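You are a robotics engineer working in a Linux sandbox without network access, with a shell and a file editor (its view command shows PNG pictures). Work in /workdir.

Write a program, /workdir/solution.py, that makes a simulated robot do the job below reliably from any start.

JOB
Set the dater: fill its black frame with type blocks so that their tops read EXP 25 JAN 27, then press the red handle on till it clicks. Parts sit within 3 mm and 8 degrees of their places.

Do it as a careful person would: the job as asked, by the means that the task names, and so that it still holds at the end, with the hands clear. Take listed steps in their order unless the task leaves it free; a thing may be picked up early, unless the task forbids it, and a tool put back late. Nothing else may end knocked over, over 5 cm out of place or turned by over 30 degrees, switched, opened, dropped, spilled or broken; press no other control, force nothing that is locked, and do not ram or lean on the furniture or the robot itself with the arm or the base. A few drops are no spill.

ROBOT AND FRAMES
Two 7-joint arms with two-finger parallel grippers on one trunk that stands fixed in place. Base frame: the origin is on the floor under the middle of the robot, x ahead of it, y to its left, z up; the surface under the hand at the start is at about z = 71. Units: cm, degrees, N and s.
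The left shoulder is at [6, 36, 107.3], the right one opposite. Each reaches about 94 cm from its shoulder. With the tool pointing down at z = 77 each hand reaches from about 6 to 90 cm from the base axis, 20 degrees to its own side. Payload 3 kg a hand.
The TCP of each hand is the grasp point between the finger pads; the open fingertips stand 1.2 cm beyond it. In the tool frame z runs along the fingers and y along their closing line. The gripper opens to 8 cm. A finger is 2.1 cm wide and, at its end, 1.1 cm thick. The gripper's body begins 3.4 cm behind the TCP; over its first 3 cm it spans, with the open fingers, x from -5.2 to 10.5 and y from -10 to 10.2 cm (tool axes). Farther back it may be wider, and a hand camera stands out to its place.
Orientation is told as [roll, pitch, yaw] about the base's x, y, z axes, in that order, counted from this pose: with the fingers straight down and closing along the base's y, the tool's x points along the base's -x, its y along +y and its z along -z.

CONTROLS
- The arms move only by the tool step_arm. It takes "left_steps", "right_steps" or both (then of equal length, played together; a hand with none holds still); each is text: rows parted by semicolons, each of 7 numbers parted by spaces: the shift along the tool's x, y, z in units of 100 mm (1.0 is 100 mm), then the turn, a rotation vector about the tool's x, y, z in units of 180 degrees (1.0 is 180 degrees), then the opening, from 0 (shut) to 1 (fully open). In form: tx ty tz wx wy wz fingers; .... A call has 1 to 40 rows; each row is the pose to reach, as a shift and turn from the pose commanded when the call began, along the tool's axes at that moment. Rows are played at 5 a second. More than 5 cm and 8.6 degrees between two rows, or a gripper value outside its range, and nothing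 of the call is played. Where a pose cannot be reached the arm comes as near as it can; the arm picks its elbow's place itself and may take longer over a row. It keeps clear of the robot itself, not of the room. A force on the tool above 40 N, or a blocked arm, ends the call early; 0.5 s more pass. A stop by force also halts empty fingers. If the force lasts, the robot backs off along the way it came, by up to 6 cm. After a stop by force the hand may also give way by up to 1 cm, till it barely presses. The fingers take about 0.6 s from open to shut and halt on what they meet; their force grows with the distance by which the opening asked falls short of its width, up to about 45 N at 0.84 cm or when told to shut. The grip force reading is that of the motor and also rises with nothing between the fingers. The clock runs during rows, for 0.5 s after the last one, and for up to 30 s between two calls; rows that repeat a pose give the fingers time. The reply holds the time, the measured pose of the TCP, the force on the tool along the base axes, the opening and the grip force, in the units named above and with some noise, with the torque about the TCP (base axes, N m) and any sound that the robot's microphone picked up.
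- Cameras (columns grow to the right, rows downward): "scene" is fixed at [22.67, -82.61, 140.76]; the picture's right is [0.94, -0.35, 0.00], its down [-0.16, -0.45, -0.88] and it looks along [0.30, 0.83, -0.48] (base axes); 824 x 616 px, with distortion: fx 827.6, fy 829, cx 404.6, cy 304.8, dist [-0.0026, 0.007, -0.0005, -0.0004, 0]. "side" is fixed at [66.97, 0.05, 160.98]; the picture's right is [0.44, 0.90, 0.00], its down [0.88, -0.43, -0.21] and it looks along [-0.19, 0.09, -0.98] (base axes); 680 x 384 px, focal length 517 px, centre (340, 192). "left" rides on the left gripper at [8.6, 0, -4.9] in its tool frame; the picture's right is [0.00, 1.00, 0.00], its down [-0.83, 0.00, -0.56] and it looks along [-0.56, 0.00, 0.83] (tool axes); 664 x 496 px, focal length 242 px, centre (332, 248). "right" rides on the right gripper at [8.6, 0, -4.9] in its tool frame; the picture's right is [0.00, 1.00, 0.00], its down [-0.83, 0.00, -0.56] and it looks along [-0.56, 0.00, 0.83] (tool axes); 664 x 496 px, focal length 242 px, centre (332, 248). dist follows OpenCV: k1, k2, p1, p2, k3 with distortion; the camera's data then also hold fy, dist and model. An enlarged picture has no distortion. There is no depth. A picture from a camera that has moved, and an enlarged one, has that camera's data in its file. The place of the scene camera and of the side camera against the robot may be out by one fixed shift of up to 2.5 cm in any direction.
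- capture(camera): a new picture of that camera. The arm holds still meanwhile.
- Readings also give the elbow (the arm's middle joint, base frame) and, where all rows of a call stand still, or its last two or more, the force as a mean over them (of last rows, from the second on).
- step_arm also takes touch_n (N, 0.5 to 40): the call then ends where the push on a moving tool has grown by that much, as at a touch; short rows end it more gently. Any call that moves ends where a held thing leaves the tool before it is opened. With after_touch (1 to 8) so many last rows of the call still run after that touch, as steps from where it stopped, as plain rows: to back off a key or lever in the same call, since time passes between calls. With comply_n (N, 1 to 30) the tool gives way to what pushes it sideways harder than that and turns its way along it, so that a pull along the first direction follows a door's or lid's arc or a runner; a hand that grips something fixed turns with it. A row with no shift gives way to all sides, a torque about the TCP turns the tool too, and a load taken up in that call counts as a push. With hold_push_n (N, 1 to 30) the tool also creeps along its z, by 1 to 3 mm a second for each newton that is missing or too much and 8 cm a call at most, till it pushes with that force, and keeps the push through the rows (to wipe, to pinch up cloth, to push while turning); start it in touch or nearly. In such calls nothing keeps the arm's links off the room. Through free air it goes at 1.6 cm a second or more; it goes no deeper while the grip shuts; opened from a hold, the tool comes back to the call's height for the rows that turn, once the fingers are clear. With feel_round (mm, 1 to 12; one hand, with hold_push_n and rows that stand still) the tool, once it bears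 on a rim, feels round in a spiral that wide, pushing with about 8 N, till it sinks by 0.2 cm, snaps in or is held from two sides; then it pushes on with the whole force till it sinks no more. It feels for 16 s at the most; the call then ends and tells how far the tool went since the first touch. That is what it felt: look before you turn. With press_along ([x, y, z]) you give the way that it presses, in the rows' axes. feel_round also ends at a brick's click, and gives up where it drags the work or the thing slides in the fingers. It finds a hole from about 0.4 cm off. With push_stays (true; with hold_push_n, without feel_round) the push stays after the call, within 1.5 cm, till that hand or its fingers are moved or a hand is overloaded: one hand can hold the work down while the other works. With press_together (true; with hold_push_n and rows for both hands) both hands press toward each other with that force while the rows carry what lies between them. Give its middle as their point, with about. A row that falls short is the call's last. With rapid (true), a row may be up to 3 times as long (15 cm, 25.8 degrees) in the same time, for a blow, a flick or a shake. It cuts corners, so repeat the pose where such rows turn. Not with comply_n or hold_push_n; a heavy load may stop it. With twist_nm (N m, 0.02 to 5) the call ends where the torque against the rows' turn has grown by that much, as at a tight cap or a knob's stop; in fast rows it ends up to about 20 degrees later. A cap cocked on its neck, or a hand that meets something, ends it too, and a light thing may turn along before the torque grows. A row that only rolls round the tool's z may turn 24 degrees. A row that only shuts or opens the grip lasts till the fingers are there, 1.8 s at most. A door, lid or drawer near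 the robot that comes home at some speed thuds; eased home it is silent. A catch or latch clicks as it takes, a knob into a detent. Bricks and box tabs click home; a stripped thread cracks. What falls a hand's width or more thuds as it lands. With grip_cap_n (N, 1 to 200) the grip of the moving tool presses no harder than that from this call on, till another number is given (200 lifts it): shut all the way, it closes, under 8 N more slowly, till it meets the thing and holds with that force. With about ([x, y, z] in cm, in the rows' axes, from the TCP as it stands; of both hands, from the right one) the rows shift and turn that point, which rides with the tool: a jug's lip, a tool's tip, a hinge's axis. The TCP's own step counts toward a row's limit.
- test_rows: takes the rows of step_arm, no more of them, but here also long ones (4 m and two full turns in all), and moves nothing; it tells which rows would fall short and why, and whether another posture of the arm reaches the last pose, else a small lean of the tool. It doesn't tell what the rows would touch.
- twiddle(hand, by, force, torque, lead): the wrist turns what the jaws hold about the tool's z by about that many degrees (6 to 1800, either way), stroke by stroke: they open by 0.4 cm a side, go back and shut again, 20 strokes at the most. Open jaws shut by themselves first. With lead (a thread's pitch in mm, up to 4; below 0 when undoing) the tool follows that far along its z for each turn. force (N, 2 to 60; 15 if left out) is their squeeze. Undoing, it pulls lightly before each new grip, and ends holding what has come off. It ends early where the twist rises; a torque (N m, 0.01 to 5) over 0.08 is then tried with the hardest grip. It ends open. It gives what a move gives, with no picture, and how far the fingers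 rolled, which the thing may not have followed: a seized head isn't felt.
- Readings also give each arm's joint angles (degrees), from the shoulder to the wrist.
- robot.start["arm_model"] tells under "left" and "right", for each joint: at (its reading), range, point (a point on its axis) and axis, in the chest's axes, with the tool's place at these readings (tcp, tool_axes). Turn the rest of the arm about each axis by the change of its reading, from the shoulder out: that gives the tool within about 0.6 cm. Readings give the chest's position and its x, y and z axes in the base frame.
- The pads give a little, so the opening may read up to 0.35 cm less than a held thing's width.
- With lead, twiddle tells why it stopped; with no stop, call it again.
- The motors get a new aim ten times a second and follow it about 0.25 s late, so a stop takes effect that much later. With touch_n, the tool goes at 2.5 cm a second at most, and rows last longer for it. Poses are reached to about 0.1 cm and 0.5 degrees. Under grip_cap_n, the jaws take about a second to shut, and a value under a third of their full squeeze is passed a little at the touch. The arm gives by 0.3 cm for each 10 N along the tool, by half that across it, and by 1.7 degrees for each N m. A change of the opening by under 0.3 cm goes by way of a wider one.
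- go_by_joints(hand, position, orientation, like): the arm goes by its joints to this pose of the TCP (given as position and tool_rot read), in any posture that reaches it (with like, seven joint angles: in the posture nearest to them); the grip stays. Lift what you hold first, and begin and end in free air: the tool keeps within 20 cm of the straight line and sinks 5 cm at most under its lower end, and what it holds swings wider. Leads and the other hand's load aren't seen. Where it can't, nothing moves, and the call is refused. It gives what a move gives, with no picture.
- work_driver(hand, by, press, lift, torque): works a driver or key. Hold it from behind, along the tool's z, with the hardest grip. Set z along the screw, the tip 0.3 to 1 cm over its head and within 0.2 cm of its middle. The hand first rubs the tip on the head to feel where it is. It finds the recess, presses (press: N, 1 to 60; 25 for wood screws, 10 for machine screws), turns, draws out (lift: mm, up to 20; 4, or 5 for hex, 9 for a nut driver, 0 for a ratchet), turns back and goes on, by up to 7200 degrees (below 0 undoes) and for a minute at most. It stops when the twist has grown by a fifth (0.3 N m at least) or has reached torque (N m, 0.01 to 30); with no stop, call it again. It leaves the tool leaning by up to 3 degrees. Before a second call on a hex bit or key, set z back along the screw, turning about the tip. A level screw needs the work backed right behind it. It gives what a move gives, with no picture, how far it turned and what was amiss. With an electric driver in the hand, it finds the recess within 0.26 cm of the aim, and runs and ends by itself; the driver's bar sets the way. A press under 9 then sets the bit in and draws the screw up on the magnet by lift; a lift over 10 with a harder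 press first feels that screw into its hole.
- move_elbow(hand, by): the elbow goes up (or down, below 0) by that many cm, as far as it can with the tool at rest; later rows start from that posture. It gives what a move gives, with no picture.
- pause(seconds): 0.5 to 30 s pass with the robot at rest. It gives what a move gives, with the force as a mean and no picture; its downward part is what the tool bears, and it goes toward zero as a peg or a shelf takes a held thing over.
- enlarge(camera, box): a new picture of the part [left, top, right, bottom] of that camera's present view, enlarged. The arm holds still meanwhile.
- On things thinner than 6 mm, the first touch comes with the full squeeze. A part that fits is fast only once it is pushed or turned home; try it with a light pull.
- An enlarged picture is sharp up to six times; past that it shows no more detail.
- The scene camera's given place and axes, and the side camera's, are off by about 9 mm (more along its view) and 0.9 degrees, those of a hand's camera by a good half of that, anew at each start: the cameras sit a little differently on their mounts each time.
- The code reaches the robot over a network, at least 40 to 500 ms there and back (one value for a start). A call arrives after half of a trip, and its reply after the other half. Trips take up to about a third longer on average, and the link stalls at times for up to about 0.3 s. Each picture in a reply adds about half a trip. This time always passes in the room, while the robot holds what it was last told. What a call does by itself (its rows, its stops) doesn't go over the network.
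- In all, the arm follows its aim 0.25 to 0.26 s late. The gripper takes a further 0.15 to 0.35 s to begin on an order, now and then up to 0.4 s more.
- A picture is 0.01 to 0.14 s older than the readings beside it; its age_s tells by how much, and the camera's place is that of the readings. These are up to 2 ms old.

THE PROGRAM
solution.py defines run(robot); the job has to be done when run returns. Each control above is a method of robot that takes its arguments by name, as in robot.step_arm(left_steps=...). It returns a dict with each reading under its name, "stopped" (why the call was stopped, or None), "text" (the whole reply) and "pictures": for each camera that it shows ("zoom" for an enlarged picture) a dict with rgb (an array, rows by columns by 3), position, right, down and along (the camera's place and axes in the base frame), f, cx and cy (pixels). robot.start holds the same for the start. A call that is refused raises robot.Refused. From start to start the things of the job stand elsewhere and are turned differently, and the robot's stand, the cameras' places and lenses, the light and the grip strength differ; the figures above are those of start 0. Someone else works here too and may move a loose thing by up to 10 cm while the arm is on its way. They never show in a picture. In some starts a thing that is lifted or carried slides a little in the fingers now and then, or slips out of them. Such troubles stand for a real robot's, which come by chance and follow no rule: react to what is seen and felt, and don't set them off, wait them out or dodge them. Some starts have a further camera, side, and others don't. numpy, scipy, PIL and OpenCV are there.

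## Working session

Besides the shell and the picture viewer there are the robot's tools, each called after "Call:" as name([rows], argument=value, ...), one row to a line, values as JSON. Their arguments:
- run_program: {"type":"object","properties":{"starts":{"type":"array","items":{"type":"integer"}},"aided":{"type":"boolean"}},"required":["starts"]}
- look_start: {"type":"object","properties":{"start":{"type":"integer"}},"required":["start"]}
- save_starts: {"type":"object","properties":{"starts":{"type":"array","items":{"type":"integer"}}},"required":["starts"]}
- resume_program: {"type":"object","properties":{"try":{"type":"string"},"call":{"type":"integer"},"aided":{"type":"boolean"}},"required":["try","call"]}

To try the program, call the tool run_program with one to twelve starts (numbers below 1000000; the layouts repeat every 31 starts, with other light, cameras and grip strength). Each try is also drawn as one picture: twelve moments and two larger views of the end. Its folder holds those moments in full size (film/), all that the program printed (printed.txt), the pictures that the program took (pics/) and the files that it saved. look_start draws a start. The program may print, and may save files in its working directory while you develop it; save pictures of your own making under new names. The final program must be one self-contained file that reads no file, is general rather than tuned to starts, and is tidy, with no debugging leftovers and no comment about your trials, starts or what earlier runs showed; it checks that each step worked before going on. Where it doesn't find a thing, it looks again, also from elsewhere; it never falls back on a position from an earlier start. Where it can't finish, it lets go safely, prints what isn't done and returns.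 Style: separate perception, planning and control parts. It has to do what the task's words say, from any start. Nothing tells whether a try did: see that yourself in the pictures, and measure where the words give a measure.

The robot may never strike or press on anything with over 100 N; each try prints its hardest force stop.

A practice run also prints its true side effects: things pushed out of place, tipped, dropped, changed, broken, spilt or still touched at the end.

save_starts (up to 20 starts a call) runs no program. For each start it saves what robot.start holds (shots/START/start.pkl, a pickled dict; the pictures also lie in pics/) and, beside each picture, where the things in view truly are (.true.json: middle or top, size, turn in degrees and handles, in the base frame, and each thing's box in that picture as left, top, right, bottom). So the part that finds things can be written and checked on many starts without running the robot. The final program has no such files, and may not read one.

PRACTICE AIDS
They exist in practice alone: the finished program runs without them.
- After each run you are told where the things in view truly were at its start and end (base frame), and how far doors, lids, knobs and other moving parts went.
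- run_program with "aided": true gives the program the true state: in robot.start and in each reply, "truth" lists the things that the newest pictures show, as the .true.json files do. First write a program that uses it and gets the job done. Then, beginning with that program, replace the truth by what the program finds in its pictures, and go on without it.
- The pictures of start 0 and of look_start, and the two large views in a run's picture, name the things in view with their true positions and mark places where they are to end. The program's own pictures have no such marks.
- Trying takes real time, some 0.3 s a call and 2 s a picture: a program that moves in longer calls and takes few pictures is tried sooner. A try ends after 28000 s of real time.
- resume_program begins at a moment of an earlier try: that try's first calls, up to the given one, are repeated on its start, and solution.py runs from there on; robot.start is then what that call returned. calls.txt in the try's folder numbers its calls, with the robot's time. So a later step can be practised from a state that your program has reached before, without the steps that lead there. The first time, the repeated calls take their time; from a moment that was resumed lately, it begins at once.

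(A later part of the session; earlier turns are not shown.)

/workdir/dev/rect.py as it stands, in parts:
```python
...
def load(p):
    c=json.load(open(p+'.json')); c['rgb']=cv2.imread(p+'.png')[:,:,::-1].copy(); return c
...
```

```bash
cd /workdir; cat src/f_plan.py; cat dev/collect.py; cat dev/build.py
```

```text
# ======================================================================================
# Planning
# ======================================================================================

HAND_LENGTH, WRIST_OFFSET, ARM_SPAN, WRIST_PLAY = 20.7, 8.8, 71.9, 150.0
CAMERA_PLACE = np.array([8.6, 0.0, -4.9])
FINGER_TIP, PAD_MIDDLE, PAD_HALF = 1.2, 0.3, 0.9
LOW_CLUTTER = 1.9  # over the table, wherever it isn't bare
TRAVEL_HEIGHT = 6.5  # over the table, of the lowest point that is carried
NEVER = 1000.0


def lattice(*axes):
    return np.array(list(product(*axes)), float)


FINGER_POINTS = np.vstack([
    lattice(np.linspace(-1.05, 1.05, 5), np.linspace(0, thickness, 4), [z])
    for z, thickness in ((FINGER_TIP, 1.3), (0.3, 1.4), (-0.6, 1.5), (-1.5, 2.1), (-2.3, 2.6))])
BODY_POINTS = np.vstack([
    lattice(np.linspace(-2.1, 2.1, 4), np.linspace(-10.3, 10.3, 18), [-3.4]),
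    lattice([-2.7, 2.7], np.linspace(-10.3, 10.3, 12), [-8.0]),
    lattice([-5.4, -4.2, -3.1], [-1.4, 0, 1.4], [-4.6, -8.4]),
    lattice([9.8], [-1.4, 0, 1.4], [-5.1]),
    lattice([7.7, 11.2], [-1.4, 0, 1.4], [-6.5])])


def gripper_points(opening):
    finger = FINGER_POINTS + [0, opening / 2, 0]
    return np.vstack([finger, finger * [1, -1, 1], BODY_POINTS])


@dataclass(eq=False)
class Reach:
    """Which tool poses an arm can take. The methods take a pose or a stack of them."""

    shoulder: np.ndarray
    middle_roll: float  # the wrist's roll in the middle of its range

    def stretch_and_roll(self, tools):
        axis, back = tools[..., :3, 2], -tools[..., :3, 0]
        line = tools[..., :3, 3] - HAND_LENGTH * axis - self.shoulder
        along = np.sum(line * axis, axis=-1)
        across = line - along[..., None] * axis
        stretch = np.hypot(along, np.linalg.norm(across, axis=-1) - WRIST_OFFSET)
        roll = np.arctan2(np.sum(np.cross(back, across) * axis, -1), np.sum(back * across, -1))
        return stretch, wrap(np.degrees(roll) - self.middle_roll)

    def cost(self, tools):
        stretch, roll = self.stretch_and_roll(tools)
        spare, play = ARM_SPAN - stretch, WRIST_PLAY - np.abs(roll)
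        return (0.6 * np.clip(2.0 - spare, 0, 2) + 0.04 * np.clip(25 - play, 0, 25)
                + NEVER * ((spare < 0.25) | (play < 0)))

    def unwound(self, tool):
        """Yaw and lean of the tool, the yaw counted the way the wrist can turn."""
        yaw, lean = yaw_and_lean(tool[:3, :3] @ TOOL_DOWN)
        near = (heading(tool[:3, 3] - self.shoulder) + self.middle_roll
                + self.stretch_and_roll(tool)[1])
        return near + wrap(yaw - near), lean

    def line(self, start, goal, step):
        """Poses from start to goal, at most a step and 8 degrees apart."""
        (yaw, lean), (end_yaw, end_lean) = self.unwound(start), self.unwound(goal)
        angle = abs(end_yaw - yaw) + np.linalg.norm(end_lean - lean)
        count = int(np.ceil(max(distance(start, goal) / step, angle / min(8, 4 * step), 1)))
        return [tool_pose(start[:3, 3] + t * (goal[:3, 3] - start[:3, 3]),
                          yaw + t * (end_yaw - yaw), lean + t * (end_lean - lean))
                for t in np.arange(1, count + 1) / count]

    def route(self, start, goal, points, floor, step):
        """Poses that go up, over and towards the goal, with the points above the floor."""
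        top = raised(start, points, floor)
        rise = self.line(start, top, min(step, 2.0)) if distance(start, top) > 0.1 else []
        over = self.line(top, raised(goal, points, floor), step)
        return rise + [raised(pose, points, floor) for pose in over]


def raised(tool, points, floor):
    """The pose, lifted as far as it takes to have these points of the tool over the floor."""
    return shifted(tool, UP * max(0.0, floor - place_points(tool, points)[:, 2].min()))


def lean_of(tools):
    return 180 - tilt_of(tools)


class Obstacles:
    """Height maps of everything on the table but one part."""

    CELL = 0.1
    MARGINS = ((0.1, NEVER), (0.3, 2.5), (0.6, 0.7))  # each with the cost of not keeping it

    def __init__(self, scene, without=None):
        self.table = scene.table
        self.corner = np.array(WORK_MIDDLE) - WORK_REACH
        size = int(2 * WORK_REACH / self.CELL) + 1
        rest = slab(REST_SIZE) - UP * FRAME_SIZE[2]
        solids = [place_points(scene.frame, corners) for corners in (slab(FRAME_SIZE), rest)]
        solids += [place_points(part.pose, corners) for part in scene.parts()
                   if part is not without for corners in part.solids()]
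        heights = np.full((size, size), scene.table, np.float32)
        for corners in sorted(solids, key=lambda each: each[:, 2].max()):
            cv2.fillConvexPoly(heights, self.footprint(corners), float(corners[:, 2].max()))
        self.maps = [cv2.dilate(heights, self.disc(margin)) + margin for margin, _ in self.MARGINS]

        clutter = cv2.resize(np.uint8(~scene.bare), (size, size), interpolation=cv2.INTER_NEAREST)
        if without is not None:
            cv2.fillConvexPoly(clutter, self.footprint(place_points(without.pose,
                                                                    without.corners())), 0)
        self.clutter = cv2.morphologyEx(clutter, cv2.MORPH_OPEN, self.disc(0.6)) > 0
        self.room = self.CELL * ndimage.distance_transform_edt(
            ~self.clutter & (heights < scene.table + 0.1))

    def disc(self, radius):
        return cv2.getStructuringElement(cv2.MORPH_ELLIPSE, (2 * round(radius / self.CELL) + 1,) * 2)

    def footprint(self, corners):
        return cv2.convexHull(np.int32(np.round((corners[:, :2] - self.corner) / self.CELL)))

    def cells(self, points):
        index = np.int32((points[..., :2] - self.corner) / self.CELL + 0.5)
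        index = np.clip(index, 0, len(self.clutter) - 1)
        return index[..., 1], index[..., 0]

    def cost(self, tools, openings):
        """How close the open gripper comes to things, for each pose of a stack."""
        costs = np.zeros(len(tools))
        for opening in np.unique(openings):
            chosen = openings == opening
            points = (gripper_points(opening) @ tools[chosen, :3, :3].transpose(0, 2, 1)
                      + tools[chosen, None, :3, 3])
            cells, z = self.cells(points), points[..., 2]
            depth = np.max((self.table + LOW_CLUTTER - z) * self.clutter[cells], axis=1)
            costs[chosen] = 2.0 * (depth > 0.02) + 12.0 * np.clip(depth - 0.7, 0, None)
            for heights, (_, cost) in zip(self.maps, self.MARGINS):
                costs[chosen] += cost * np.any(z < heights[cells], axis=1)
        return costs


@dataclass
class Grasps:
    """Tool poses in a part's axes, each with the width gripped, an opening and costs."""

    tools: np.ndarray
    widths: np.ndarray
    openings: np.ndarray
    costs: np.ndarray
    fitting_costs: np.ndarray  # added when the part is to go straight into its seat


def block_grasps(width):
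    """Grips on two opposite sides of the body, with the tool swung about its closing line."""
    pad = lattice(np.linspace(-0.8, 0.8, 9), [0], PAD_MIDDLE + np.linspace(-0.8, 0.8, 9))
    for quarter, swing in product(range(4), range(-180, 180, 5)):
        side, gripped = (BLOCK_DEPTH, width) if quarter % 2 else (width, BLOCK_DEPTH)
        rot = turn((0, swing, 0)) @ TOOL_DOWN
        upright = abs(swing) < 25
        for x, z in product(np.arange(-4, 5) * 0.3, (0.15, -0.2, -0.5, -0.8, -1.1, -1.5)):
            spots = pad @ rot.T + (x, 0, z)
            touch = spots[(np.abs(spots[:, 0]) < side / 2) & (np.abs(spots[:, 2] + 1.1) < 1.1)]
            area = len(touch) / len(pad) * (2 * PAD_HALF) ** 2
            if area < 1.1 or (upright and (abs(x) > 0.65 or z < -0.3)):
                continue
            cost = 1.2 * max(0, 2.0 - area) + 0.8 * abs(touch[:, 0].mean()) + 0.3 * abs(x) * upright
            cost += 0.8 * (z > 0)
            fitting = 6.0 * (quarter % 2) + 6.0 * (swing != 0) + 0.1 * abs(swing)
            fitting += NEVER * (not -20 <= swing <= 0 or z < -0.3)
            askew = swing % 10 == 0 and abs(swing) <= 50 and x * swing <= 0 and z > -0.6
            for twist in (0, 15, -15, 30, -30, 42, -42) if askew else (0,):
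                tool = level_pose((0, 0, 0), 90 * quarter + twist) @ make_pose(rot, (x, 0, z))
                span = np.abs(direction(twist)[:2]) @ (gripped, side)
                for slack, extra in ((1.2, 0.0), (0.6, 1.0)):
                    yield (tool, gripped, round(span + slack, 1), cost + extra + 0.15 * abs(twist),
                           fitting + NEVER * (twist != 0))


def handle_grasps():
    """Grips on the round knob; best with the fingers closing along the handle."""
    for yaw, swing in product(range(0, 360, 15), range(-45, 50, 5)):
        rot = turn(UP * yaw) @ turn((0, swing, 0)) @ TOOL_DOWN
        tool = make_pose(rot, UP * (KNOB_HEIGHT - 1.1) - rot[:, 2] * PAD_MIDDLE)
        askew = abs(yaw % 180 - 90)
        fitting = 0.04 * askew + 0.15 * abs(swing) + NEVER * (askew > 45 or abs(swing) > 35)
        for slack, extra in ((1.8, 0.0), (0.8, 1.0)):
            yield tool, 2 * KNOB_RADIUS, 2 * KNOB_RADIUS + slack, extra, fitting


@lru_cache(None)
def grasps_of(name):
    rows = handle_grasps() if name == HANDLE else block_grasps(block_width(name))
    return Grasps(*map(np.array, zip(*rows)))


@dataclass
class Transfer:
    """One pick and place: into the seat, or onto the table as a step towards it."""

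    cost: float
    reach: Reach
    grasp: np.ndarray
    width: float
    opening: float
    goal: np.ndarray
    final: bool


class Planner:
    """Finds ways to get one part into its seat, the best first."""

    STOPOVER = 7.0

    def __init__(self, scene, part, seat, fitter, helper):
        self.scene, self.part, self.seat = scene, part, seat
        self.fitter, self.helper = fitter, helper
        self.obstacles = Obstacles(scene, without=part)
        self.grasps = grasps_of(part.name)
        ends = (0, 180) if part.name == HANDLE else (0,)
        self.seats = [seat @ level_pose((0, 0, 0), yaw) for yaw in ends]
        self.seat_costs = [self.cost_in_seat(each) for each in self.seats]

    def cost_at(self, reach, tools, openings, costs):
        """Adds to the costs what it takes to hold these tool poses."""
        lean = lean_of(tools)
        costs = costs + reach.cost(tools) + 0.04 * lean + NEVER * (lean > 58)
        fine = costs < NEVER
        costs[fine] += self.obstacles.cost(tools[fine], openings[fine])
        return costs

    def cost_in_seat(self, seat):
        tools = seat @ self.grasps.tools
        costs = self.grasps.fitting_costs + self.fitter.cost(tools)
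        tips = (tools[:, 2, :3] @ FINGER_POINTS.T).min(axis=1) + tools[:, 2, 3]
        tools[:, 2, 3] += np.clip(self.scene.frame[2, 3] + 0.7 - tips, 0, None)
        return self.cost_at(self.fitter, tools, self.grasps.widths + 0.8, costs)

    def transfer(self, cost, reach, index, goal, final):
        grasps = self.grasps
        return Transfer(cost, reach, grasps.tools[index], grasps.widths[index],
                        grasps.openings[index], goal, final)

    def direct(self, pose):
        """Transfers from this pose straight into the seat."""
        found = []
        for seat, seat_costs in zip(self.seats, self.seat_costs):
            fit = np.flatnonzero(seat_costs < NEVER)
            costs = self.cost_at(self.fitter, pose @ self.grasps.tools[fit],
                                 self.grasps.openings[fit], (self.grasps.costs + seat_costs)[fit])
            found += [self.transfer(cost, self.fitter, index, seat, True)
                      for index, cost in zip(fit, costs) if cost < NEVER]
        return sorted(found, key=lambda each: each.cost)

    def resting_poses(self, rot, source):
        """Free places on the table for the part, lying that way up, and their costs."""
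        turns = np.array([level_pose((0, 0, 0), yaw) @ make_pose(rot) for yaw in range(0, 360, 20)])
        spots = plane_grid(WORK_MIDDLE, WORK_REACH - 5, 1.5, self.scene.table).reshape(-1, 3)
        away = np.linalg.norm(spots[:, :2] - self.fitter.shoulder[:2], axis=1)
        room = self.obstacles.room[self.obstacles.cells(spots)]
        costs = (0.04 * np.linalg.norm(spots - source, axis=1) + 0.8 * np.clip(4.5 - room, 0, None)
                 + 0.04 * np.linalg.norm(spots - self.seat[:3, 3], axis=1)
                 + 0.15 * np.clip(away - 72, 0, None) + NEVER * (room < 2.2))
        best = [i for i in np.argsort(costs)[:90] if costs[i] < NEVER]
        poses = np.tile(turns, (len(best), 1, 1))
        poses[:, :3, 3] = np.repeat(spots[best], len(turns), axis=0)
        poses[:, 2, 3] -= (self.part.corners() @ rot[2]).min()
        outline = np.vstack([t * self.part.corners() for t in (0.3, 0.6, 1.0)])
        points = outline @ poses[:, :3, :3].transpose(0, 2, 1) + poses[:, None, :3, 3]
        gap = self.obstacles.room[self.obstacles.cells(points)].min(axis=1, initial=np.inf)
        costs = np.repeat(costs[best], len(turns)) + 1.5 * np.clip(1.5 - gap, 0, None)
        return poses[gap > 0.6], costs[gap > 0.6]

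    def pick_costs(self, reach, pose, rot):
        """The cost of each grasp at this pose, if the part is to be put down that way up."""
        tools = make_pose(rot, -UP * (self.part.corners() @ rot[2]).min()) @ self.grasps.tools
        lowest = (tools[:, 2, :3] @ gripper_points(4.0).T).min(axis=1) + tools[:, 2, 3]
        costs = self.grasps.costs + NEVER * ((lean_of(tools) > 58) | (lowest < 0.12))
        return self.cost_at(reach, pose @ self.grasps.tools, self.grasps.openings,
                            costs + 2.5 * (reach is self.helper) + 1.0 * (lowest < 0.3))

    def by_stopover(self, rot, onward):
        """Transfers onto the table, that way up, to places from which there is a way on."""
        pose = self.part.pose
        rests, rest_costs = self.resting_poses(rot, pose[:3, 3])
        rest_costs += 0.15 * (3 - np.sum(rests[:, :3, :3] * pose[:3, :3], axis=(1, 2)))
        options = []
        for reach in (self.fitter, self.helper):
            costs = self.pick_costs(reach, pose, rot)
            kinds = {}
            for i in np.argsort(costs)[:np.count_nonzero(costs < NEVER)]:
                kinds.setdefault(tuple(np.round(self.grasps.tools[i, :3, :3], 2).ravel()), i)
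            for i in list(kinds.values())[:8]:
                totals = self.cost_at(reach, rests @ self.grasps.tools[i],
                                      np.full(len(rests), self.grasps.openings[i]),
                                      rest_costs + costs[i] + self.STOPOVER)
                options += [self.transfer(totals[j], reach, i, rests[j], False)
                            for j in np.argsort(totals)[:150] if totals[j] < NEVER]
        found, onward_costs = [], {}
        for option in sorted(options, key=lambda each: each.cost):
            key = option.goal.tobytes()
            if key not in onward_costs and len(onward_costs) < 80:
                onward_costs[key] = onward(option.goal)
            option.cost += onward_costs.get(key, NEVER)
            found += [option] if option.cost < NEVER else []
        return found

    def cost_of_fitting(self, pose):
        return min([each.cost for each in self.direct(pose)], default=NEVER)

    def cost_of_standing_up(self, pose):
        return self.STOPOVER + self.pick_costs(self.fitter, pose, np.eye(3)).min()

    def transfers(self):
        """Straight into the seat, else by way of a free place, else laid to be stood up."""
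        found = self.direct(self.part.pose)
        if not found or found[0].cost > self.STOPOVER:
            found += self.by_stopover(np.eye(3), self.cost_of_fitting)
        if tilt_of(self.part.pose) > 45 and all(each.cost > 3 * self.STOPOVER for each in found):
            sides = [turn(90 * direction(yaw)) for yaw in range(0, 360, 90)]
            rot = max(sides, key=lambda each: each[2] @ self.part.pose[2, :3])
            found += self.by_stopover(rot, self.cost_of_standing_up)
        return sorted(found, key=lambda each: each.cost)


def viewpoints(reach, target, floor, slant, span, near, avoid=(), facing=None, lean=0):
    """Tool poses from which the camera sees a point, the best first.

    The camera should look at it from about that far off the vertical and that far away, with
    the tool leaning about that much, close to the pose near, not along a direction to avoid,
    and onto a face that looks the given way.
    """
    trials = lattice(range(0, 360, 15), (-20, 0, 15, 30, 42), (-18, 0, 18), (0, 12, 22, 32, 42),
                     (span, 1.3 * span, 1.7 * span, 2.3 * span))
    yaw, pitch, roll, off_axis, away = trials.T
    rots = Rotation.from_euler("ZYX", np.c_[yaw, -pitch, roll], degrees=True).as_matrix() @ TOOL_DOWN
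    sight = np.c_[-np.sin(np.radians(off_axis)), 0 * away, np.cos(np.radians(off_axis))]
    rays = np.einsum("nij,nj->ni", rots, sight)
    tools = np.tile(np.eye(4), (len(rots), 1, 1))
    tools[:, :3, :3] = rots
    tools[:, :3, 3] = target - rays * away[:, None] - rots @ CAMERA_PLACE
    lowest = (rots[:, 2] @ gripper_points(5.0).T).min(axis=1) + tools[:, 2, 3]
    turned = np.abs(reach.stretch_and_roll(tools)[1] - reach.stretch_and_roll(near)[1])
    costs = (reach.cost(tools) + NEVER * (lowest < floor) + 5 * (away / span - 1) + 0.01 * turned
             + 0.12 * np.abs(np.degrees(np.arccos(-rays[:, 2])) - slant)
             + 0.06 * np.abs(lean_of(tools) - lean))
    if facing is not None:
        oblique = np.degrees(np.arccos(np.clip(-rays @ facing, -1, 1)))
        costs += 0.3 * np.clip(np.abs(oblique - 38) - 15, 0, None)
    for ray in avoid:
        costs += 12 * np.exp(-np.sum((rays - ray) ** 2, axis=1) / 0.55 ** 2)
    return [tools[i] for i in np.argsort(costs)[:40:4] if costs[i] < NEVER]

import pickle
class Arm:
    def __init__(self, robot, side):
        self.robot, self.side = robot, side
        self.shoulder=np.array([6,36 if side=='left' else -36,107.3])
        self.read(robot.start); self.aim=self.pose.copy(); self.opening=self.gap/8
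    def read(self,r):
        s=self.side
        self.pose=make_pose(Rotation.from_euler('xyz',r[s+'_tool_rot'],degrees=True).as_matrix()@TOOL_DOWN,r[s+'_position']); self.gap=r[s+'_finger_gap']; self.rep=r
    def unw(self,pose):
        yaw,lean=yaw_and_lean(pose[:3,:3]@TOOL_DOWN)
        mid=heading(pose[:3,3]-self.shoulder)+(-45 if self.side=='left' else 45)
        return mid+wrap(yaw-mid),lean
    def rows(self,goal,g,step=4):
        y0,l0=self.unw(self.aim); y1,l1=self.unw(goal)
        n=int(max(1,np.ceil(distance(goal,self.aim)/step),np.ceil((abs(y1-y0)+np.linalg.norm(l1-l0))/8)))
        return [tool_pose(self.aim[:3,3]*(1-t)+goal[:3,3]*t,y0+(y1-y0)*t,l0+(l1-l0)*t) for t in list(np.arange(1,n+1)/n)+[1,1]]
    def text(self,P,g):
        inv=np.linalg.inv(self.aim)
        return '; '.join(' '.join('%.5f'%v for v in (*(inv@p)[:3,3]/10,*turn_vector((inv@p)[:3,:3])/180,g)) for p in P)
    def go(self,goal,g=None,**k):
        g=self.opening=min(1,self.opening if g is None else g)
        P=self.rows(goal,g)
        for i in range(0,len(P),20):
            r=self.robot.step_arm(**{self.side+'_steps':self.text(P[i:i+20],g)},**k); self.read(r); self.aim=P[i:i+20][-1]
            if r['stopped']: self.aim=self.pose.copy(); break
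        print('go',np.round(goal[:3,3],1),'err %.2f %.2f'%(distance(goal,self.pose),angle_between(goal,self.pose)),r['stopped'],r[self.side+'_joint angles'],file=OUT,flush=True)
    def pic(self,name,box=None):
        r=self.robot.enlarge(camera=self.side,box=[int(v) for v in box]) if box is not None else self.robot.capture(camera=self.side)
        LOG.append((name,list(r['pictures'].values())[0],self.pose.copy(),r.get('truth')))
    def zoom_at(self,name,P,z):
        q=self.pose[:3,:3].T@(np.array(P)-self.pose[:3,3])-[8.6,0,-4.9]
        u=332+242.5*q[1]/(q@[-.5625,0,.8267]); v=248+242.5*(q@[-.8267,0,-.5625])/(q@[-.5625,0,.8267])
        w,h=664/z,496/z; l=min(max(0,u-w/2),664-w); t=min(max(0,v-h/2),496-h)
        return self.pic(name,[l,t,l+w,t+h])
def cam_at(c,yaw,lean=(0,0,0)):
    T=tool_pose((0,0,0),yaw,lean); return shifted(T,np.array(c)-T[:3,:3]@[8.6,0,-4.9])
LOG=[]; OUT=open('log.txt','w')
import glob,sys
def text():
    s=''.join(open(f).read() for f in sorted(glob.glob('/workdir/src/[a-z]_*.py')))
    return s.replace('#GLYPHS#\n',open('/workdir/src/glyphs.txt').read())
def module():
    import types; open('/workdir/dev/sol.py','w').write(text()); sys.path.insert(0,'/workdir/dev'); import sol; return sol
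if __name__=='__main__':
    s=text()
    if len(sys.argv)>1: s+=''.join(open(f).read() for f in sys.argv[1:])
    open('/workdir/solution.py','w').write(s); compile(s,'solution.py','exec'); print(len(s.split('\n')),'lines')
```

```bash
cd /workdir; cat dev/col1.py; echo ------; cat dev/exp_base.py | head -120; echo -----; cat dev/t_plan.py; ls runs
```

```text
def run(robot):
    L,R=Arm(robot,'left'),Arm(robot,'right')
    R.go(tool_pose([35,-40,105],0))
    L.go(L.aim,0.0)
    for c,yaw in (((42,2,103),0),((60,16,103),0),((58,-4,103),-25)):
        L.go(cam_at(c,yaw))
        L.pic('wide')
        for l,t in product((90,319),(0,130)): L.pic('survey',[l,t,l+255,t+191])
    th={}
    for e in LOG:
        for t in e[3] or []: th[(t['name'],tuple(t.get('centre',[])))]=t
    for t in robot.start['truth']: th[(t['name'],tuple(t.get('centre',[])))]=t
    th=list(th.values())
    c=np.mean([t['centre'] for t in th if t['name'].split()[0] in('jun','one','three')],0)+[0,0,1.5]
    az=heading(c-L.shoulder)
    for yaw,pitch,roll,d in ((az+80,0,15,17),(az,-20,0,22),(az-90,10,-15,17),(az-170,-10,0,20)):
        Rt=tool_pose((0,0,0),yaw)[:3,:3]@turn([roll,pitch,0])
        cam=c-Rt@unit(np.array([-.4,0,.9]))*d
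        L.go(make_pose(Rt,cam-Rt@[8.6,0,-4.9])); L.zoom_at('calib',c,2.6)
    for t in th:
        if t['name']=='dater frame':
            p=np.array(t['centre'])
            L.go(cam_at([p[0],p[1],92],-45)); L.zoom_at('frame',p,2.5)
            L.go(cam_at([p[0]-6,p[1]+6,90],-45)); L.zoom_at('frame2',p,2.5)
    for t in th:
        if t['name']=='dater handle':
            p=np.array(t['centre']); az=heading(p-L.shoulder)
            L.go(cam_at(p-direction(az)*16+[0,0,16],az)); L.zoom_at('handle',p,2.5)
    for t in th:
        if 'block' in t['name']:
            p=np.array(t['centre'])+[0,0,1.5]
            if np.linalg.norm((p-L.shoulder)[:2])>78: continue
            az=heading(p-L.shoulder); yaw=az-45+(t['yaw']-az+45+90)%180-90
            L.go(tool_pose(p+[0,0,5],yaw),.45); L.zoom_at('pre '+t['name'],p,3.5)
    pickle.dump((LOG,th),open('log.pkl','wb'))
------
import numpy as np, pickle
from scipy.spatial.transform import Rotation as Rot
R0=np.diag([-1.,1,-1])
def rot(rpy): return Rot.from_euler('xyz',rpy,degrees=True).as_matrix()@R0
def Rz(a): return Rot.from_euler('z',a,degrees=True).as_matrix()
LOG=[]
def wrap(a): return (a+180)%360-180
class Arm:
    def __init__(s,robot,hand):
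        s.r=robot;s.h=hand;s.g=robot.start[hand+'_finger_gap']/8; s.g=min(1,s.g);s.upd(robot.start); s.sh=np.array([6,36 if hand=='left' else -36])
    def upd(s,rep):
        s.rep=rep; s.p=np.array(rep[s.h+'_position']);s.R=rot(rep[s.h+'_tool_rot']); s.q=rep[s.h+'_joint angles']
    def unw(s,p,yaw):
        az=np.degrees(np.arctan2(*(p[:2]-s.sh)[::-1])); mid=-45 if s.h=='left' else 45
        return az+mid+wrap(yaw-az-mid)
    def say(s,tag):
        r=s.rep;h=s.h
        extra=[l for l in r['text'].split('\n') if not l.startswith(('left','right','chest','time'))]
        print(tag,'t',r['time'],r[h+'_position'],r[h+'_tool_rot'],'F',r[h+'_wrist_force'],'gap',r[h+'_finger_gap'],r[h+'_gripper_force'],'stop',r['stopped'],extra)
    def go(s,p,yaw=None,g=None,step=3.0,hold=0,tag='go',lean=(0,0,0),**k):
        p=np.array(p,float); g=s.g if g is None else g
        y0=s.unw(s.p,np.degrees(np.arctan2(-s.R[0,1],s.R[1,1]))); y1=y0 if yaw is None else s.unw(p,yaw)
        l0=Rot.from_matrix(s.R@rot([0,0,y0]).T).as_rotvec(degrees=True); l1=np.array(lean,float)
        n=int(max(1,np.ceil(np.linalg.norm(p-s.p)/step),np.ceil((abs(y1-y0)+np.linalg.norm(l1-l0))/8)))
        if n>36:
            t=.5; s.go(s.p+(p-s.p)*t,y0+(y1-y0)*t,g,step,lean=l0+(l1-l0)*t); return s.go(p,yaw,g,step,hold,tag,lean,**k)
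        rows=[]
        for i in list(range(1,n+1))+[n]*hold:
            t=i/n; R=Rot.from_rotvec(l0+(l1-l0)*t,degrees=True).as_matrix()@rot([0,0,y0+(y1-y0)*t])
            rows.append('%.5f %.5f %.5f %.5f %.5f %.5f %.3f'%(*(s.R.T@(p-s.p)*t/10),*(Rot.from_matrix(s.R.T@R).as_rotvec(degrees=True)/180),g))
        rep=s.r.step_arm(**{s.h+'_steps':'; '.join(rows)},**k)
        s.g=g; s.upd(rep); s.say(tag+' '+str(np.round(p,2))+' %.1f'%y1)
        return rep
    def grip(s,g,**k):
        s.g=g; s.upd(s.r.step_arm(**{s.h+'_steps':'; '.join(['0 0 0 0 0 0 %.3f'%g]*3)},**k)); s.say('grip')
    def pic(s,name,box=None):
        r=s.r.enlarge(camera=s.h,box=box) if box else s.r.capture(camera=s.h)
        LOG.append((name,r,s.rep)); return r
    def zoom_at(s,name,P,z):
        q=s.R.T@(np.array(P)-s.p)-[8.6,0,-4.9]
        u=332+242.5*q[1]/(q@[-.5625,0,.8267]); v=248+242.5*(q@[-.8267,0,-.5625])/(q@[-.5625,0,.8267])
        w,h=664/z,496/z; l=min(max(0,u-w/2),664-w); t=min(max(0,v-h/2),496-h)
        return s.pic(name,[int(l),int(t),int(l+w),int(t+h)])
-----
import sys,pickle,time; sys.path.insert(0,'/workdir/dev'); import build; S=build.module(); import numpy as np, cv2, layouts
np.set_printoptions(precision=1,suppress=True)
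N={'exp':'EXP','two':'2','five':'5','jan':'JAN','seven':'7','one':'1','jun':'JUN','three':'3'}
L=S.Reach(np.array([6,36,107.3]),-45); R=S.Reach(np.array([6,-36,107.3]),45)
def scene(s):
    th=layouts.things(s); sc=S.Scene(); g=sc.floor_grid()
    f=[t for t in th if t['name']=='dater frame']; sc.frame=S.level_pose([*(f[0]['centre'][:2] if f else (62.6,21.6)),73.5],-135)
    d=np.array(sc.frame[:2,3])-[69.6,21.6]; q=g[...,:2]-d
    def rect(c,size,yaw): return (np.abs((q-c)@S.turn(S.UP*yaw)[:2,:2])<np.array(size)/2).all(-1)
    e=(q-[41.8,1.0])@S.turn(S.UP*45)[:2,:2]; sc.bare=(e[...,0]>0)&(e[...,1]<0)
    for c,size,yaw in (((75,-19.8),(17.5,22.5),-135),((83.8,-8.1),(13,8),-47),((83.2,5.6),(13,2.2),45),((55.3,3.0),(22,11.5),45)): sc.bare&=~rect(c,size,yaw)
    for t in th:
        if 'block' in t['name']: sc.blocks.append(S.Part(N[t['name'].split()[0]],S.level_pose(np.array(t['centre'])+[0,0,1.5],t['yaw'])))
        if t['name']=='dater handle': sc.handle=S.Part(S.HANDLE,S.level_pose([*t['centre'][:2],72.6],t['yaw']))
    return sc
def say(p,part): return '%s%s%s %.1f/%d'%(part.name,'' if p.final else '*','' if p.reach is L else 'R',p.cost,S.lean_of(part.pose@p.grasp))
if __name__=='__main__':
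  for s in map(int,sys.argv[1:]):
    sc=scene(s); out=[]; t0=time.time()
    for k in (1,2,4,5,0,3,None):
        c=[b for b in sc.parts() if b.name==(S.HANDLE if k is None else S.POCKETS[k][0]) and not b.seated]
        if not c: continue
        b=c[0]
        for it in range(3):
            P=S.Planner(sc,b,sc.seat(k),L,R).transfers()
            if not P: out.append('%s NONE %s'%(b.name,b.pose[:2,3])); b.seated=True; break
            out.append(say(P[0],b)); b.pose=P[0].goal
            if P[0].final: b.seated=True; break
    print(s,'%.0fs'%(time.time()-t0),' | '.join(out))
003_start0
004_start0
005_start0
006_start0
007_start0
008_start0
009_start14
009_start16
009_start17
009_start18
009_start4
009_start5
009_start6
009_start7
010_start16
010_start4
011_start0
012_start0
013_start0
014_start0
014_start10
014_start11
014_start15
014_start2
014_start20
014_start7
014_start9
```

View /workdir/start0/pics/000_side.png

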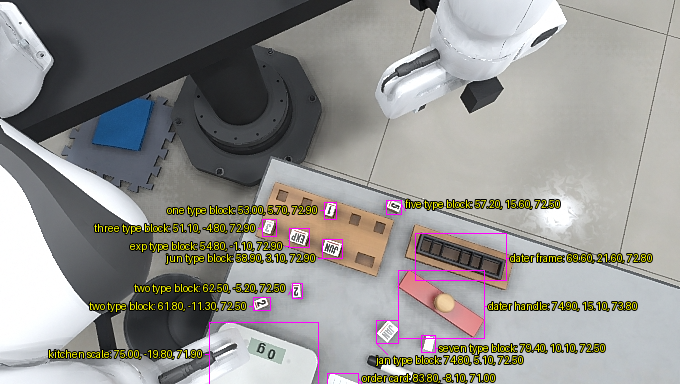

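View /workdir/start0/pics/000_scene.png

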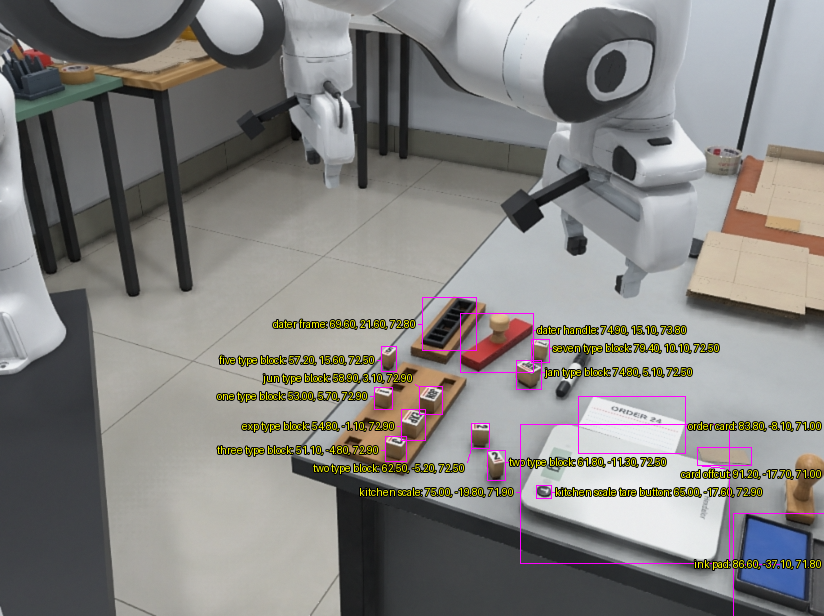

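```bash
cd /workdir; ls runs/008_start0 runs/009_start16; head -c 5000 runs/008_start0/printed.txt; echo; echo ....; head -40 runs/009_start16/calls.txt | cut -c1-220
```

```text
runs/008_start0:
calls.txt
film
film.png
log.pkl
pics
printed.txt
solution.py

runs/009_start16:
calls.txt
film
film.png
pics
printed.txt
solution.py
go [ 35. -40. 105.] 0.0 t 3.3 [34.96, -39.99, 104.95] [0.1, -0.1, 0.0] F [0.4, 0.9, 0.5] gap 7.99 0.1 stop None []
plain t 18.3 [73.32, 25.34, 75.86] [-0.2, 0.0, -135.2] F [0.4, 0.2, -0.6] gap 2.08 45.3 stop stopped in row 7 (left hand): the force on the tool changed by as much as was asked; the commanded pose now lies on the row's line, as far along as the tool got ["stopped in row 7 (left hand): the force on the tool changed by as much as was asked; the commanded pose now lies on the row's line, as far along as the tool got"]
feel t 36.4 [73.34, 25.36, 74.79] [-0.1, -0.1, -135.0] F [-3.6, -1.2, 5.4] gap 2.08 45.3 stop None ['the left tool went since the first touch: [0.05, 0.02, 0.0]']
plain t 55.8 [71.61, 23.62, 74.88] [0.2, 0.0, -135.0] F [-0.5, -0.4, 0.1] gap 2.09 45.3 stop stopped in row 10 (left hand): the force on the tool changed by as much as was asked; the commanded pose now lies on the row's line, as far along as the tool got ["stopped in row 10 (left hand): the force on the tool changed by as much as was asked; the commanded pose now lies on the row's line, as far along as the tool got"]
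plain t 73.3 [70.24, 22.22, 74.79] [-0.2, -0.1, -135.2] F [1.5, 0.0, -0.1] gap 2.05 45.2 stop stopped in row 11 (left hand): the force on the tool changed by as much as was asked; the commanded pose now lies on the row's line, as far along as the tool got ["stopped in row 11 (left hand): the force on the tool changed by as much as was asked; the commanded pose now lies on the row's line, as far along as the tool got"]
plain t 89.4 [68.57, 20.35, 75.84] [-0.1, -0.1, -135.0] F [0.0, 1.1, -0.5] gap 2.07 44.7 stop stopped in row 7 (left hand): the force on the tool changed by as much as was asked; the commanded pose now lies on the row's line, as far along as the tool got ["stopped in row 7 (left hand): the force on the tool changed by as much as was asked; the commanded pose now lies on the row's line, as far along as the tool got"]
feel t 95.3 [68.46, 20.37, 74.76] [0.3, 0.4, -134.2] F [0.2, 0.3, 0.9] gap 2.07 44.8 stop stopped in row 3 (left hand): it sank and bears again, or is held from two sides; the commanded pose is now the measured one ['the left tool went since the first touch: [-0.19, -0.07, 0.02]', 'stopped in row 3 (left hand): it sank and bears again, or is held from two sides; the commanded pose is now the measured one']
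plain t 114.2 [66.75, 18.59, 75.76] [-0.2, 0.1, -135.1] F [-0.5, 0.6, -0.2] gap 2.08 44.5 stop stopped in row 7 (left hand): the force on the tool changed by as much as was asked; the commanded pose now lies on the row's line, as far along as the tool got ["stopped in row 7 (left hand): the force on the tool changed by as much as was asked; the commanded pose now lies on the row's line, as far along as the tool got"]
feel t 117.0 [66.71, 18.69, 74.75] [-0.1, 0.1, -135.1] F [-1.0, -0.3, 0.6] gap 2.08 44.9 stop stopped in row 3 (left hand): it sank and bears again, or is held from two sides; the commanded pose is now the measured one ['the left tool went since the first touch: [-0.03, 0.13, -0.99]', 'stopped in row 3 (left hand): it sank and bears again, or is held from two sides; the commanded pose is now the measured one']
plain t 132.2 [65.4, 17.4, 74.8] [0.0, 0.1, -134.9] F [0.3, 0.1, -0.1] gap 2.07 45.0 stop stopped in row 11 (left hand): the force on the tool changed by as much as was asked; the commanded pose now lies on the row's line, as far along as the tool got ["stopped in row 11 (left hand): the force on the tool changed by as much as was asked; the commanded pose now lies on the row's line, as far along as the tool got"]
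go [74.9 15.1 83. ] -61.0 t 139.9 [74.9, 15.08, 83.0] [0.4, 0.2, -61.5] F [0.2, -0.4, 0.9] gap 5.61 0.0 stop None []
go [74.9 15.1 76. ] -61.0 t 143.7 [74.9, 15.0, 75.96] [0.0, -0.1, -60.8] F [0.1, -0.5, 0.9] gap 5.61 0.0 stop None []
grip t 145.6 [74.9, 15.0, 75.97] [0.0, -0.1, -60.8] F [-0.1, 0.2, -0.5] gap 2.82 45.2 stop None []
go [74.9 15.1 90. ] -61.0 t 147.6 [74.93, 15.11, 90.09] [0.0, -0.1, -60.8] F [0.6, -0.2, -1.1] gap 2.82 44.7 stop None []
go [ 60.   5. 100.] -90.0 t 151.1 [60.02, 5.1, 99.98] [-0.3, -70.2, -89.6] F [0.7, 0.7, -1.2] gap 2.82 45.7 stop None []
go [ 62. -25.  95.] 90.0 t 155.7 [61.97, -24.99, 94.87] [0.3, -60.0, 89.9] F [0.6, -0.2, 0.4] gap 7.99 0.1 stop None []
go [ 35. -40. 105.] 0.0 t 160.5 [34.89, -39.94, 105.1] [-0.4, -0.1, -0.1] F [0.1, 0.7, 0.5] gap 7.99 0.1 stop None []
go [69.62 21.58 85.  ] -45.0 t 164.3 [69.66, 21.65, 85.01] [0.1, -0.1, -45.3] F [0.4, 0.0, -0.7] gap 2.82 44.7 stop None []
go [69.62 21.58 80.3 ] -45.0 t 165.3 [69.54, 21.5, 80.29] [0.0, 0.2, -44.8] F [0.7, 0.9, -1.1] gap 2.82 45.1 stop None []
go [69.62 21.58 77.5 ] -45.0 t 168.5 [69.71, 21.55, 78.49] [0.0, 0.2, -44.9] F [0.9, 0.0, -0.2] gap 2.82 44.9 stop stopped in row 11 (left hand): the force on the tool changed by as much as was asked; the commanded pose now lies on the row's line, as far along as the tool got ['heard: snap', "stopped in row 11 (lef
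....
1 3.9 s step_arm
2 7.0 s step_arm
3 7.2 s capture
4 10.7 s step_arm
5 10.9 s capture
6 12.9 s step_arm
7 13.1 s capture
8 14.9 s step_arm
9 16.9 s step_arm
10 18.4 s step_arm
11 19.7 s step_arm
12 19.9 s capture
13 23.8 s step_arm
14 24.0 s capture
15 26.1 s step_arm
16 26.3 s capture
17 28.5 s step_arm
18 28.8 s capture
19 29.8 s step_arm
20 31.7 s step_arm
21 33.5 s step_arm
22 34.9 s step_arm
23 35.2 s capture
24 37.3 s step_arm
25 37.5 s capture
26 39.4 s step_arm
27 39.6 s capture
28 42.9 s step_arm
29 43.1 s capture
30 44.1 s step_arm
31 46.3 s step_arm
32 48.0 s step_arm
33 49.3 s step_arm
34 49.6 s capture
35 50.8 s step_arm
36 51.1 s capture
37 52.3 s step_arm
38 52.5 s capture
39 55.2 s step_arm
40 61.3 s step_arm
```

```bash
cd /workdir; head -c 7000 runs/009_start16/printed.txt | cut -c1-260; python3 -c "
import pickle
s=pickle.load(open('shots/0/start.pkl','rb')); print(s.keys()); print(s['text'][:1500]); print(s['arm_model']['left'] if 'arm_model' in s else None)"
```

```text
  !! carry exp 23.8 (array([-5.36, 12.28,  8.7 ]), [74.7, 16.2, 72.4], -70.0, 90) 0.0 stopped in row 13 (left hand): the held thing left the tool; the commanded pose is now the measured one []
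  !! carry two 37.3 (array([-2.85, -3.07,  8.45]), [68.5, 12.5, 72.5], 105.0, 0) 0.01 stopped in row 7 (left hand): the held thing left the tool; the commanded pose is now the measured one []
  !! lift five 49.3 (array([0.01, 0.02, 2.21]), [61.7, 26.8, 78.7], -131.0, 1) 2.09 None []
  !! carry five 50.8 (array([ 0.02, -0.05,  2.24]), [66.8, 25.8, 78.8], -135.0, 0) 2.09 None []
  !! lower five 52.3 (array([-0.02, -0.01,  2.15]), [66.7, 25.7, 75.2], -135.0, 0) 2.09 None []
five 75.31 25.2 ['feel']
jan 74.76 24.6 ['feel']
two 74.71 25.1 ['feel']
seven 74.74 25.3 ['feel']
dater h 78.5 25.5 ['heard: snap']
end
dict_keys(['stopped', 'text', 'time', 'left_position', 'left_tool_rot', 'left_wrist_force', 'left_ft_torque', 'left_finger_gap', 'left_gripper_force', 'left_joint angles', 'left_elbow', 'right_position', 'right_tool_rot', 'right_wrist_force', 'right_ft_torque', 'right_finger_gap', 'right_gripper_force', 'right_joint angles', 'right_elbow', 'chest position', 'chest axes', 'pictures', 'arm_model'])
time: 0.0
left_position: [50.47, 24.24, 100.14]
left_tool_rot: [0.0, 0.0, 0.0]
left_wrist_force: [-0.6, 0.7, -0.8]
left_ft_torque: [-0.04, -0.01, 0.0]
left_finger_gap: 7.96
left_gripper_force: 0.0
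left_joint angles: [9.2, -9.7, 5.6, 140.7, 1.3, 49.0, 13.9]
left_elbow: [8.28, 34.87, 139.91]
right_position: [66.89, -19.46, 103.62]
right_tool_rot: [0.0, 0.0, 0.0]
right_wrist_force: [0.8, -0.2, -1.4]
right_ft_torque: [0.03, 0.03, 0.01]
right_finger_gap: 7.99
right_gripper_force: 0.0
right_joint angles: [10.6, 16.0, 5.1, 102.5, -1.6, 61.5, 16.2]
right_elbow: [21.94, -32.5, 135.31]
chest position: [0.0, 0.02, 107.29]
chest axes: [[1.0, 0.0002, 0.0], [-0.0002, 1.0, 0.0], [0.0, 0.0, 1.0]]
{'at': [9.19, -9.72, 5.6, 140.71, 1.26, 48.96, 13.89], 'range': [[-164.0, 164.0], [-99.0, 99.0], [-164.0, 164.0], [6.0, 174.0], [-164.0, 164.0], [-33.0, 179.0], [-209.0, 119.0]], 'point': [[6.0, 36.0, 0.0], [6.0, 36.0, 0.0], [0.73, 36.85, 31.15], [8.59, 34.76, 32.53], [41.93, 26.33, 13.55], [41.93, 26.33, 13.55], [50.47, 24.22, 2.85]], 'axis': [[0.0, 0.0, -1.0], [0.1597, 0.9872, 0.0], [0.1667, -0.027, -0.9856], [0.254, 0.9671, 0.0165], [-0.7323, 0.1811, 0.6564], [0.24, 0.9708, -0.0001], [-0.0001, 0.0001, 1.0]], 'slides': [False, False, False, False, False, False, False], 'tcp': [50.47, 24.22, -7.15], 'tool_axes': [[-1.0, -0.0001, -0.0001], [-0.0001, 1.0, -0.0001], [0.0001, -0.0001, -1.0]]}
```

```bash
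cd /workdir; sed -n 40,140p runs/009_start16/solution.py; python3 - <<'E'
import json
t=json.load(open('shots/0/pics/000_side.true.json')) if False else None
import glob
f=glob.glob('shots/0/**/*side*.true.json',recursive=True)[0]
for x in json.load(open(f)) if isinstance(json.load(open(f)),list) else json.load(open(f))['things']: print(x)
E
```

```text
        q=s.R.T@(np.array(P)-s.p)-[8.6,0,-4.9]
        u=332+242.5*q[1]/(q@[-.5625,0,.8267]); v=248+242.5*(q@[-.8267,0,-.5625])/(q@[-.5625,0,.8267])
        w,h=664/z,496/z; l=min(max(0,u-w/2),664-w); t=min(max(0,v-h/2),496-h)
        return s.pic(name,[int(l),int(t),int(l+w),int(t+h)])
np.set_printoptions(suppress=True)
def run(robot):
    L=Arm(robot,'left'); Rr=Arm(robot,'right')
    L.say=Rr.say=lambda t:None
    Rr.go([35,-40,105],0)
    L.go([55,5,105],0)
    things=L.pic('s')['truth']+robot.start['truth']
    fr=[t for t in things if 'frame' in t['name']][0]
    F=np.array(fr['centre'])*[1,1,0]; ex=Rz(-135)[:,0]
    used=[]
    def near(name,c,T):
        T=[t for t in T if t['name'].startswith(name) and (abs(t['centre'][2]-73.1)>.05 or t['tilt'])]
        return min(T,key=lambda t:np.linalg.norm(np.array(t['centre'])-c)) if T else None
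    def watch(tag,name,off):
        r=L.rep; t=near(name,L.p,L.pic('w')['truth']); LOG.pop()
        d=L.R.T@(np.array(t['centre'])-L.p) if t else None
        heard=[l for l in r['text'].split('\n') if 'heard' in l]
        if t is None or np.linalg.norm(d-[0,0,off])>.2 or t['tilt']>1 or r['stopped'] or heard: print('  !!',tag,name,r['time'],None if t is None else (np.round(d,2),t['centre'],t['yaw'],t['tilt']),r['left_finger_gap'],r['stopped'],heard)
        return r['left_finger_gap']>1
    for name,x in [('exp',-5.2),('two',-2.7),('five',-.9),('jan',1.6),('two',4.1),('seven',5.9),('dater h',0)]:
        t=[t for t in things if t['name'].startswith(name) and t['centre'] not in used][0]; used.append(t['centre'])
        H=name[0]=='d'; up=2.0 if H else 1.5
        c=np.array(t['centre'])+[0,0,up]
        if np.hypot(c[0]-6,c[1]-36)>78.5: continue
        L.go(c+[0,0,7],None,g=.6 if H else .42)
        for k in range(2):
            t2=near(name,c,L.pic('p')['truth']); LOG.pop()
            if t2 is None: print('  !! lost',name); t2=t
            if t2['centre']!=t['centre']: print('  !! moved',k,name,L.rep['time'],t['centre'],t['yaw'],t2['centre'],t2['yaw'],t2['tilt']); t=t2
            c=np.array(t['centre'])+[0,0,up]
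            opts=[wrap(t['yaw']+180+90*H),t['yaw']+90*H]
            kk=int(np.argmin([abs(wrap(o+60)) for o in opts])); yaw=opts[kk]
            L.go(c+[0,0,3],yaw)
        L.go(c+[0,0,.2],yaw,step=.5,touch_n=4)
        L.grip(0)
        L.go(c+[0,0,7],yaw)
        if not watch('lift',name,up+.2): continue
        y2=[45,-135][kk] if not H else -45
        P=F+ex*x
        L.go(P+[0,0,81+2*H],y2)
        if not watch('carry',name,up+.2): continue
        L.go(P+[0,0,77.3+3*H],y2)
        if not watch('lower',name,up+.2): continue
        L.go(P+[0,0,74.3+3.5*H],y2,step=.3,touch_n=4)
        h=[l for l in L.rep['text'].split('\n') if 'heard' in l]
        if L.p[2]>75.2+3.7*H:
            L.upd(robot.step_arm(left_steps='; '.join(['0 0 0 0 0 0 0']*3),hold_push_n=6,feel_round=3))
            h+=['feel']+[l for l in L.rep['text'].split('\n') if 'heard' in l]
        print(name,L.p[2],L.rep['left_gripper_force'],h)
        L.grip(.6 if H else .42)
        L.go(L.p+[0,0,7],y2)
    print('end')
{'name': 'exp type block', 'centre': [54.8, -1.1, 72.9], 'size': [2.8, 2.2, 3.0], 'yaw': -135.0, 'tilt': 0, 'foot_top_z': [71.4, 74.4], 'box': [289, 228, 309, 247]}
{'name': 'two type block', 'centre': [62.5, -5.2, 72.5], 'size': [1.4, 2.2, 3.0], 'yaw': -114.0, 'tilt': 0, 'foot_top_z': [71.0, 74.0], 'box': [292, 283, 302, 298]}
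{'name': 'five type block', 'centre': [57.2, 15.6, 72.5], 'size': [1.4, 2.2, 3.0], 'yaw': -51.0, 'tilt': 0, 'foot_top_z': [71.0, 74.0], 'box': [386, 200, 401, 214]}
{'name': 'jan type block', 'centre': [74.8, 5.1, 72.5], 'size': [2.8, 2.2, 3.0], 'yaw': -69.0, 'tilt': 0, 'foot_top_z': [71.0, 74.0], 'box': [376, 320, 398, 343]}
{'name': 'two type block', 'centre': [61.8, -11.3, 72.5], 'size': [1.4, 2.2, 3.0], 'yaw': -4.0, 'tilt': 0, 'foot_top_z': [71.0, 74.0], 'box': [253, 297, 270, 310]}
{'name': 'seven type block', 'centre': [79.4, 10.1, 72.5], 'size': [1.4, 2.2, 3.0], 'yaw': -134.0, 'tilt': 0, 'foot_top_z': [71.0, 74.0], 'box': [421, 335, 435, 352]}
{'name': 'dater handle', 'centre': [74.9, 15.1, 73.8], 'size': [14.5, 3.4, 5.6], 'yaw': -151.0, 'tilt': 0, 'foot_top_z': [71.0, 76.6], 'box': [398, 270, 484, 338]}
{'name': 'kitchen scale tare button', 'centre': [65.0, -17.6, 72.9], 'handles': [[65.0, -17.6, 73.1]], 'moves': 'slides', 'axis': [0.0, 0.0, -1.0], 'now': -0.0, 'shut_open': [0.0, 0.2]}
{'name': 'kitchen scale', 'centre': [75.0, -19.8, 71.9], 'size': [17.0, 22.0, 1.8], 'yaw': -135.0, 'tilt': 0, 'foot_top_z': [71.0, 72.8], 'box': [209, 322, 318, 384]}
{'name': 'one type block', 'centre': [53.0, 5.7, 72.9], 'size': [1.4, 2.2, 3.0], 'yaw': -135.0, 'tilt': 0, 'foot_top_z': [71.4, 74.4], 'box': [324, 202, 336, 219]}
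{'name': 'dater frame', 'centre': [69.6, 21.6, 72.8], 'size': [14.5, 3.4, 1.5], 'yaw': -135.0, 'tilt': 0, 'foot_top_z': [72.0, 73.5], 'box': [415, 233, 506, 280]}
{'name': 'jun type block', 'centre': [58.9, 3.1, 72.9], 'size': [2.8, 2.2, 3.0], 'yaw': -135.0, 'tilt': 0, 'foot_top_z': [71.4, 74.4], 'box': [322, 239, 342, 258]}
{'name': 'three type block', 'centre': [51.1, -4.8, 72.9], 'size': [1.4, 2.2, 3.0], 'yaw': -135.0, 'tilt': 0, 'foot_top_z': [71.4, 74.4], 'box': [262, 219, 276, 236]}
{'name': 'order card', 'centre': [83.8, -8.1, 71.0], 'size': [12.7, 7.6, 0.0], 'yaw': -47.0, 'tilt': 0, 'foot_top_z': [71.0, 71.0], 'box': [327, 373, 358, 384]}
{'name': 'ink pad', 'centre': [86.6, -37.1, 71.8], 'size': [11.0, 14.4, 1.6], 'yaw': -135.0, 'tilt': 0, 'foot_top_z': [71.0, 72.6]}
{'name': 'card offcut', 'centre': [91.2, -17.7, 71.0], 'size': [2.8, 6.0, 0.1], 'yaw': -115.0, 'tilt': 0, 'foot_top_z': [71.0, 71.1]}
```

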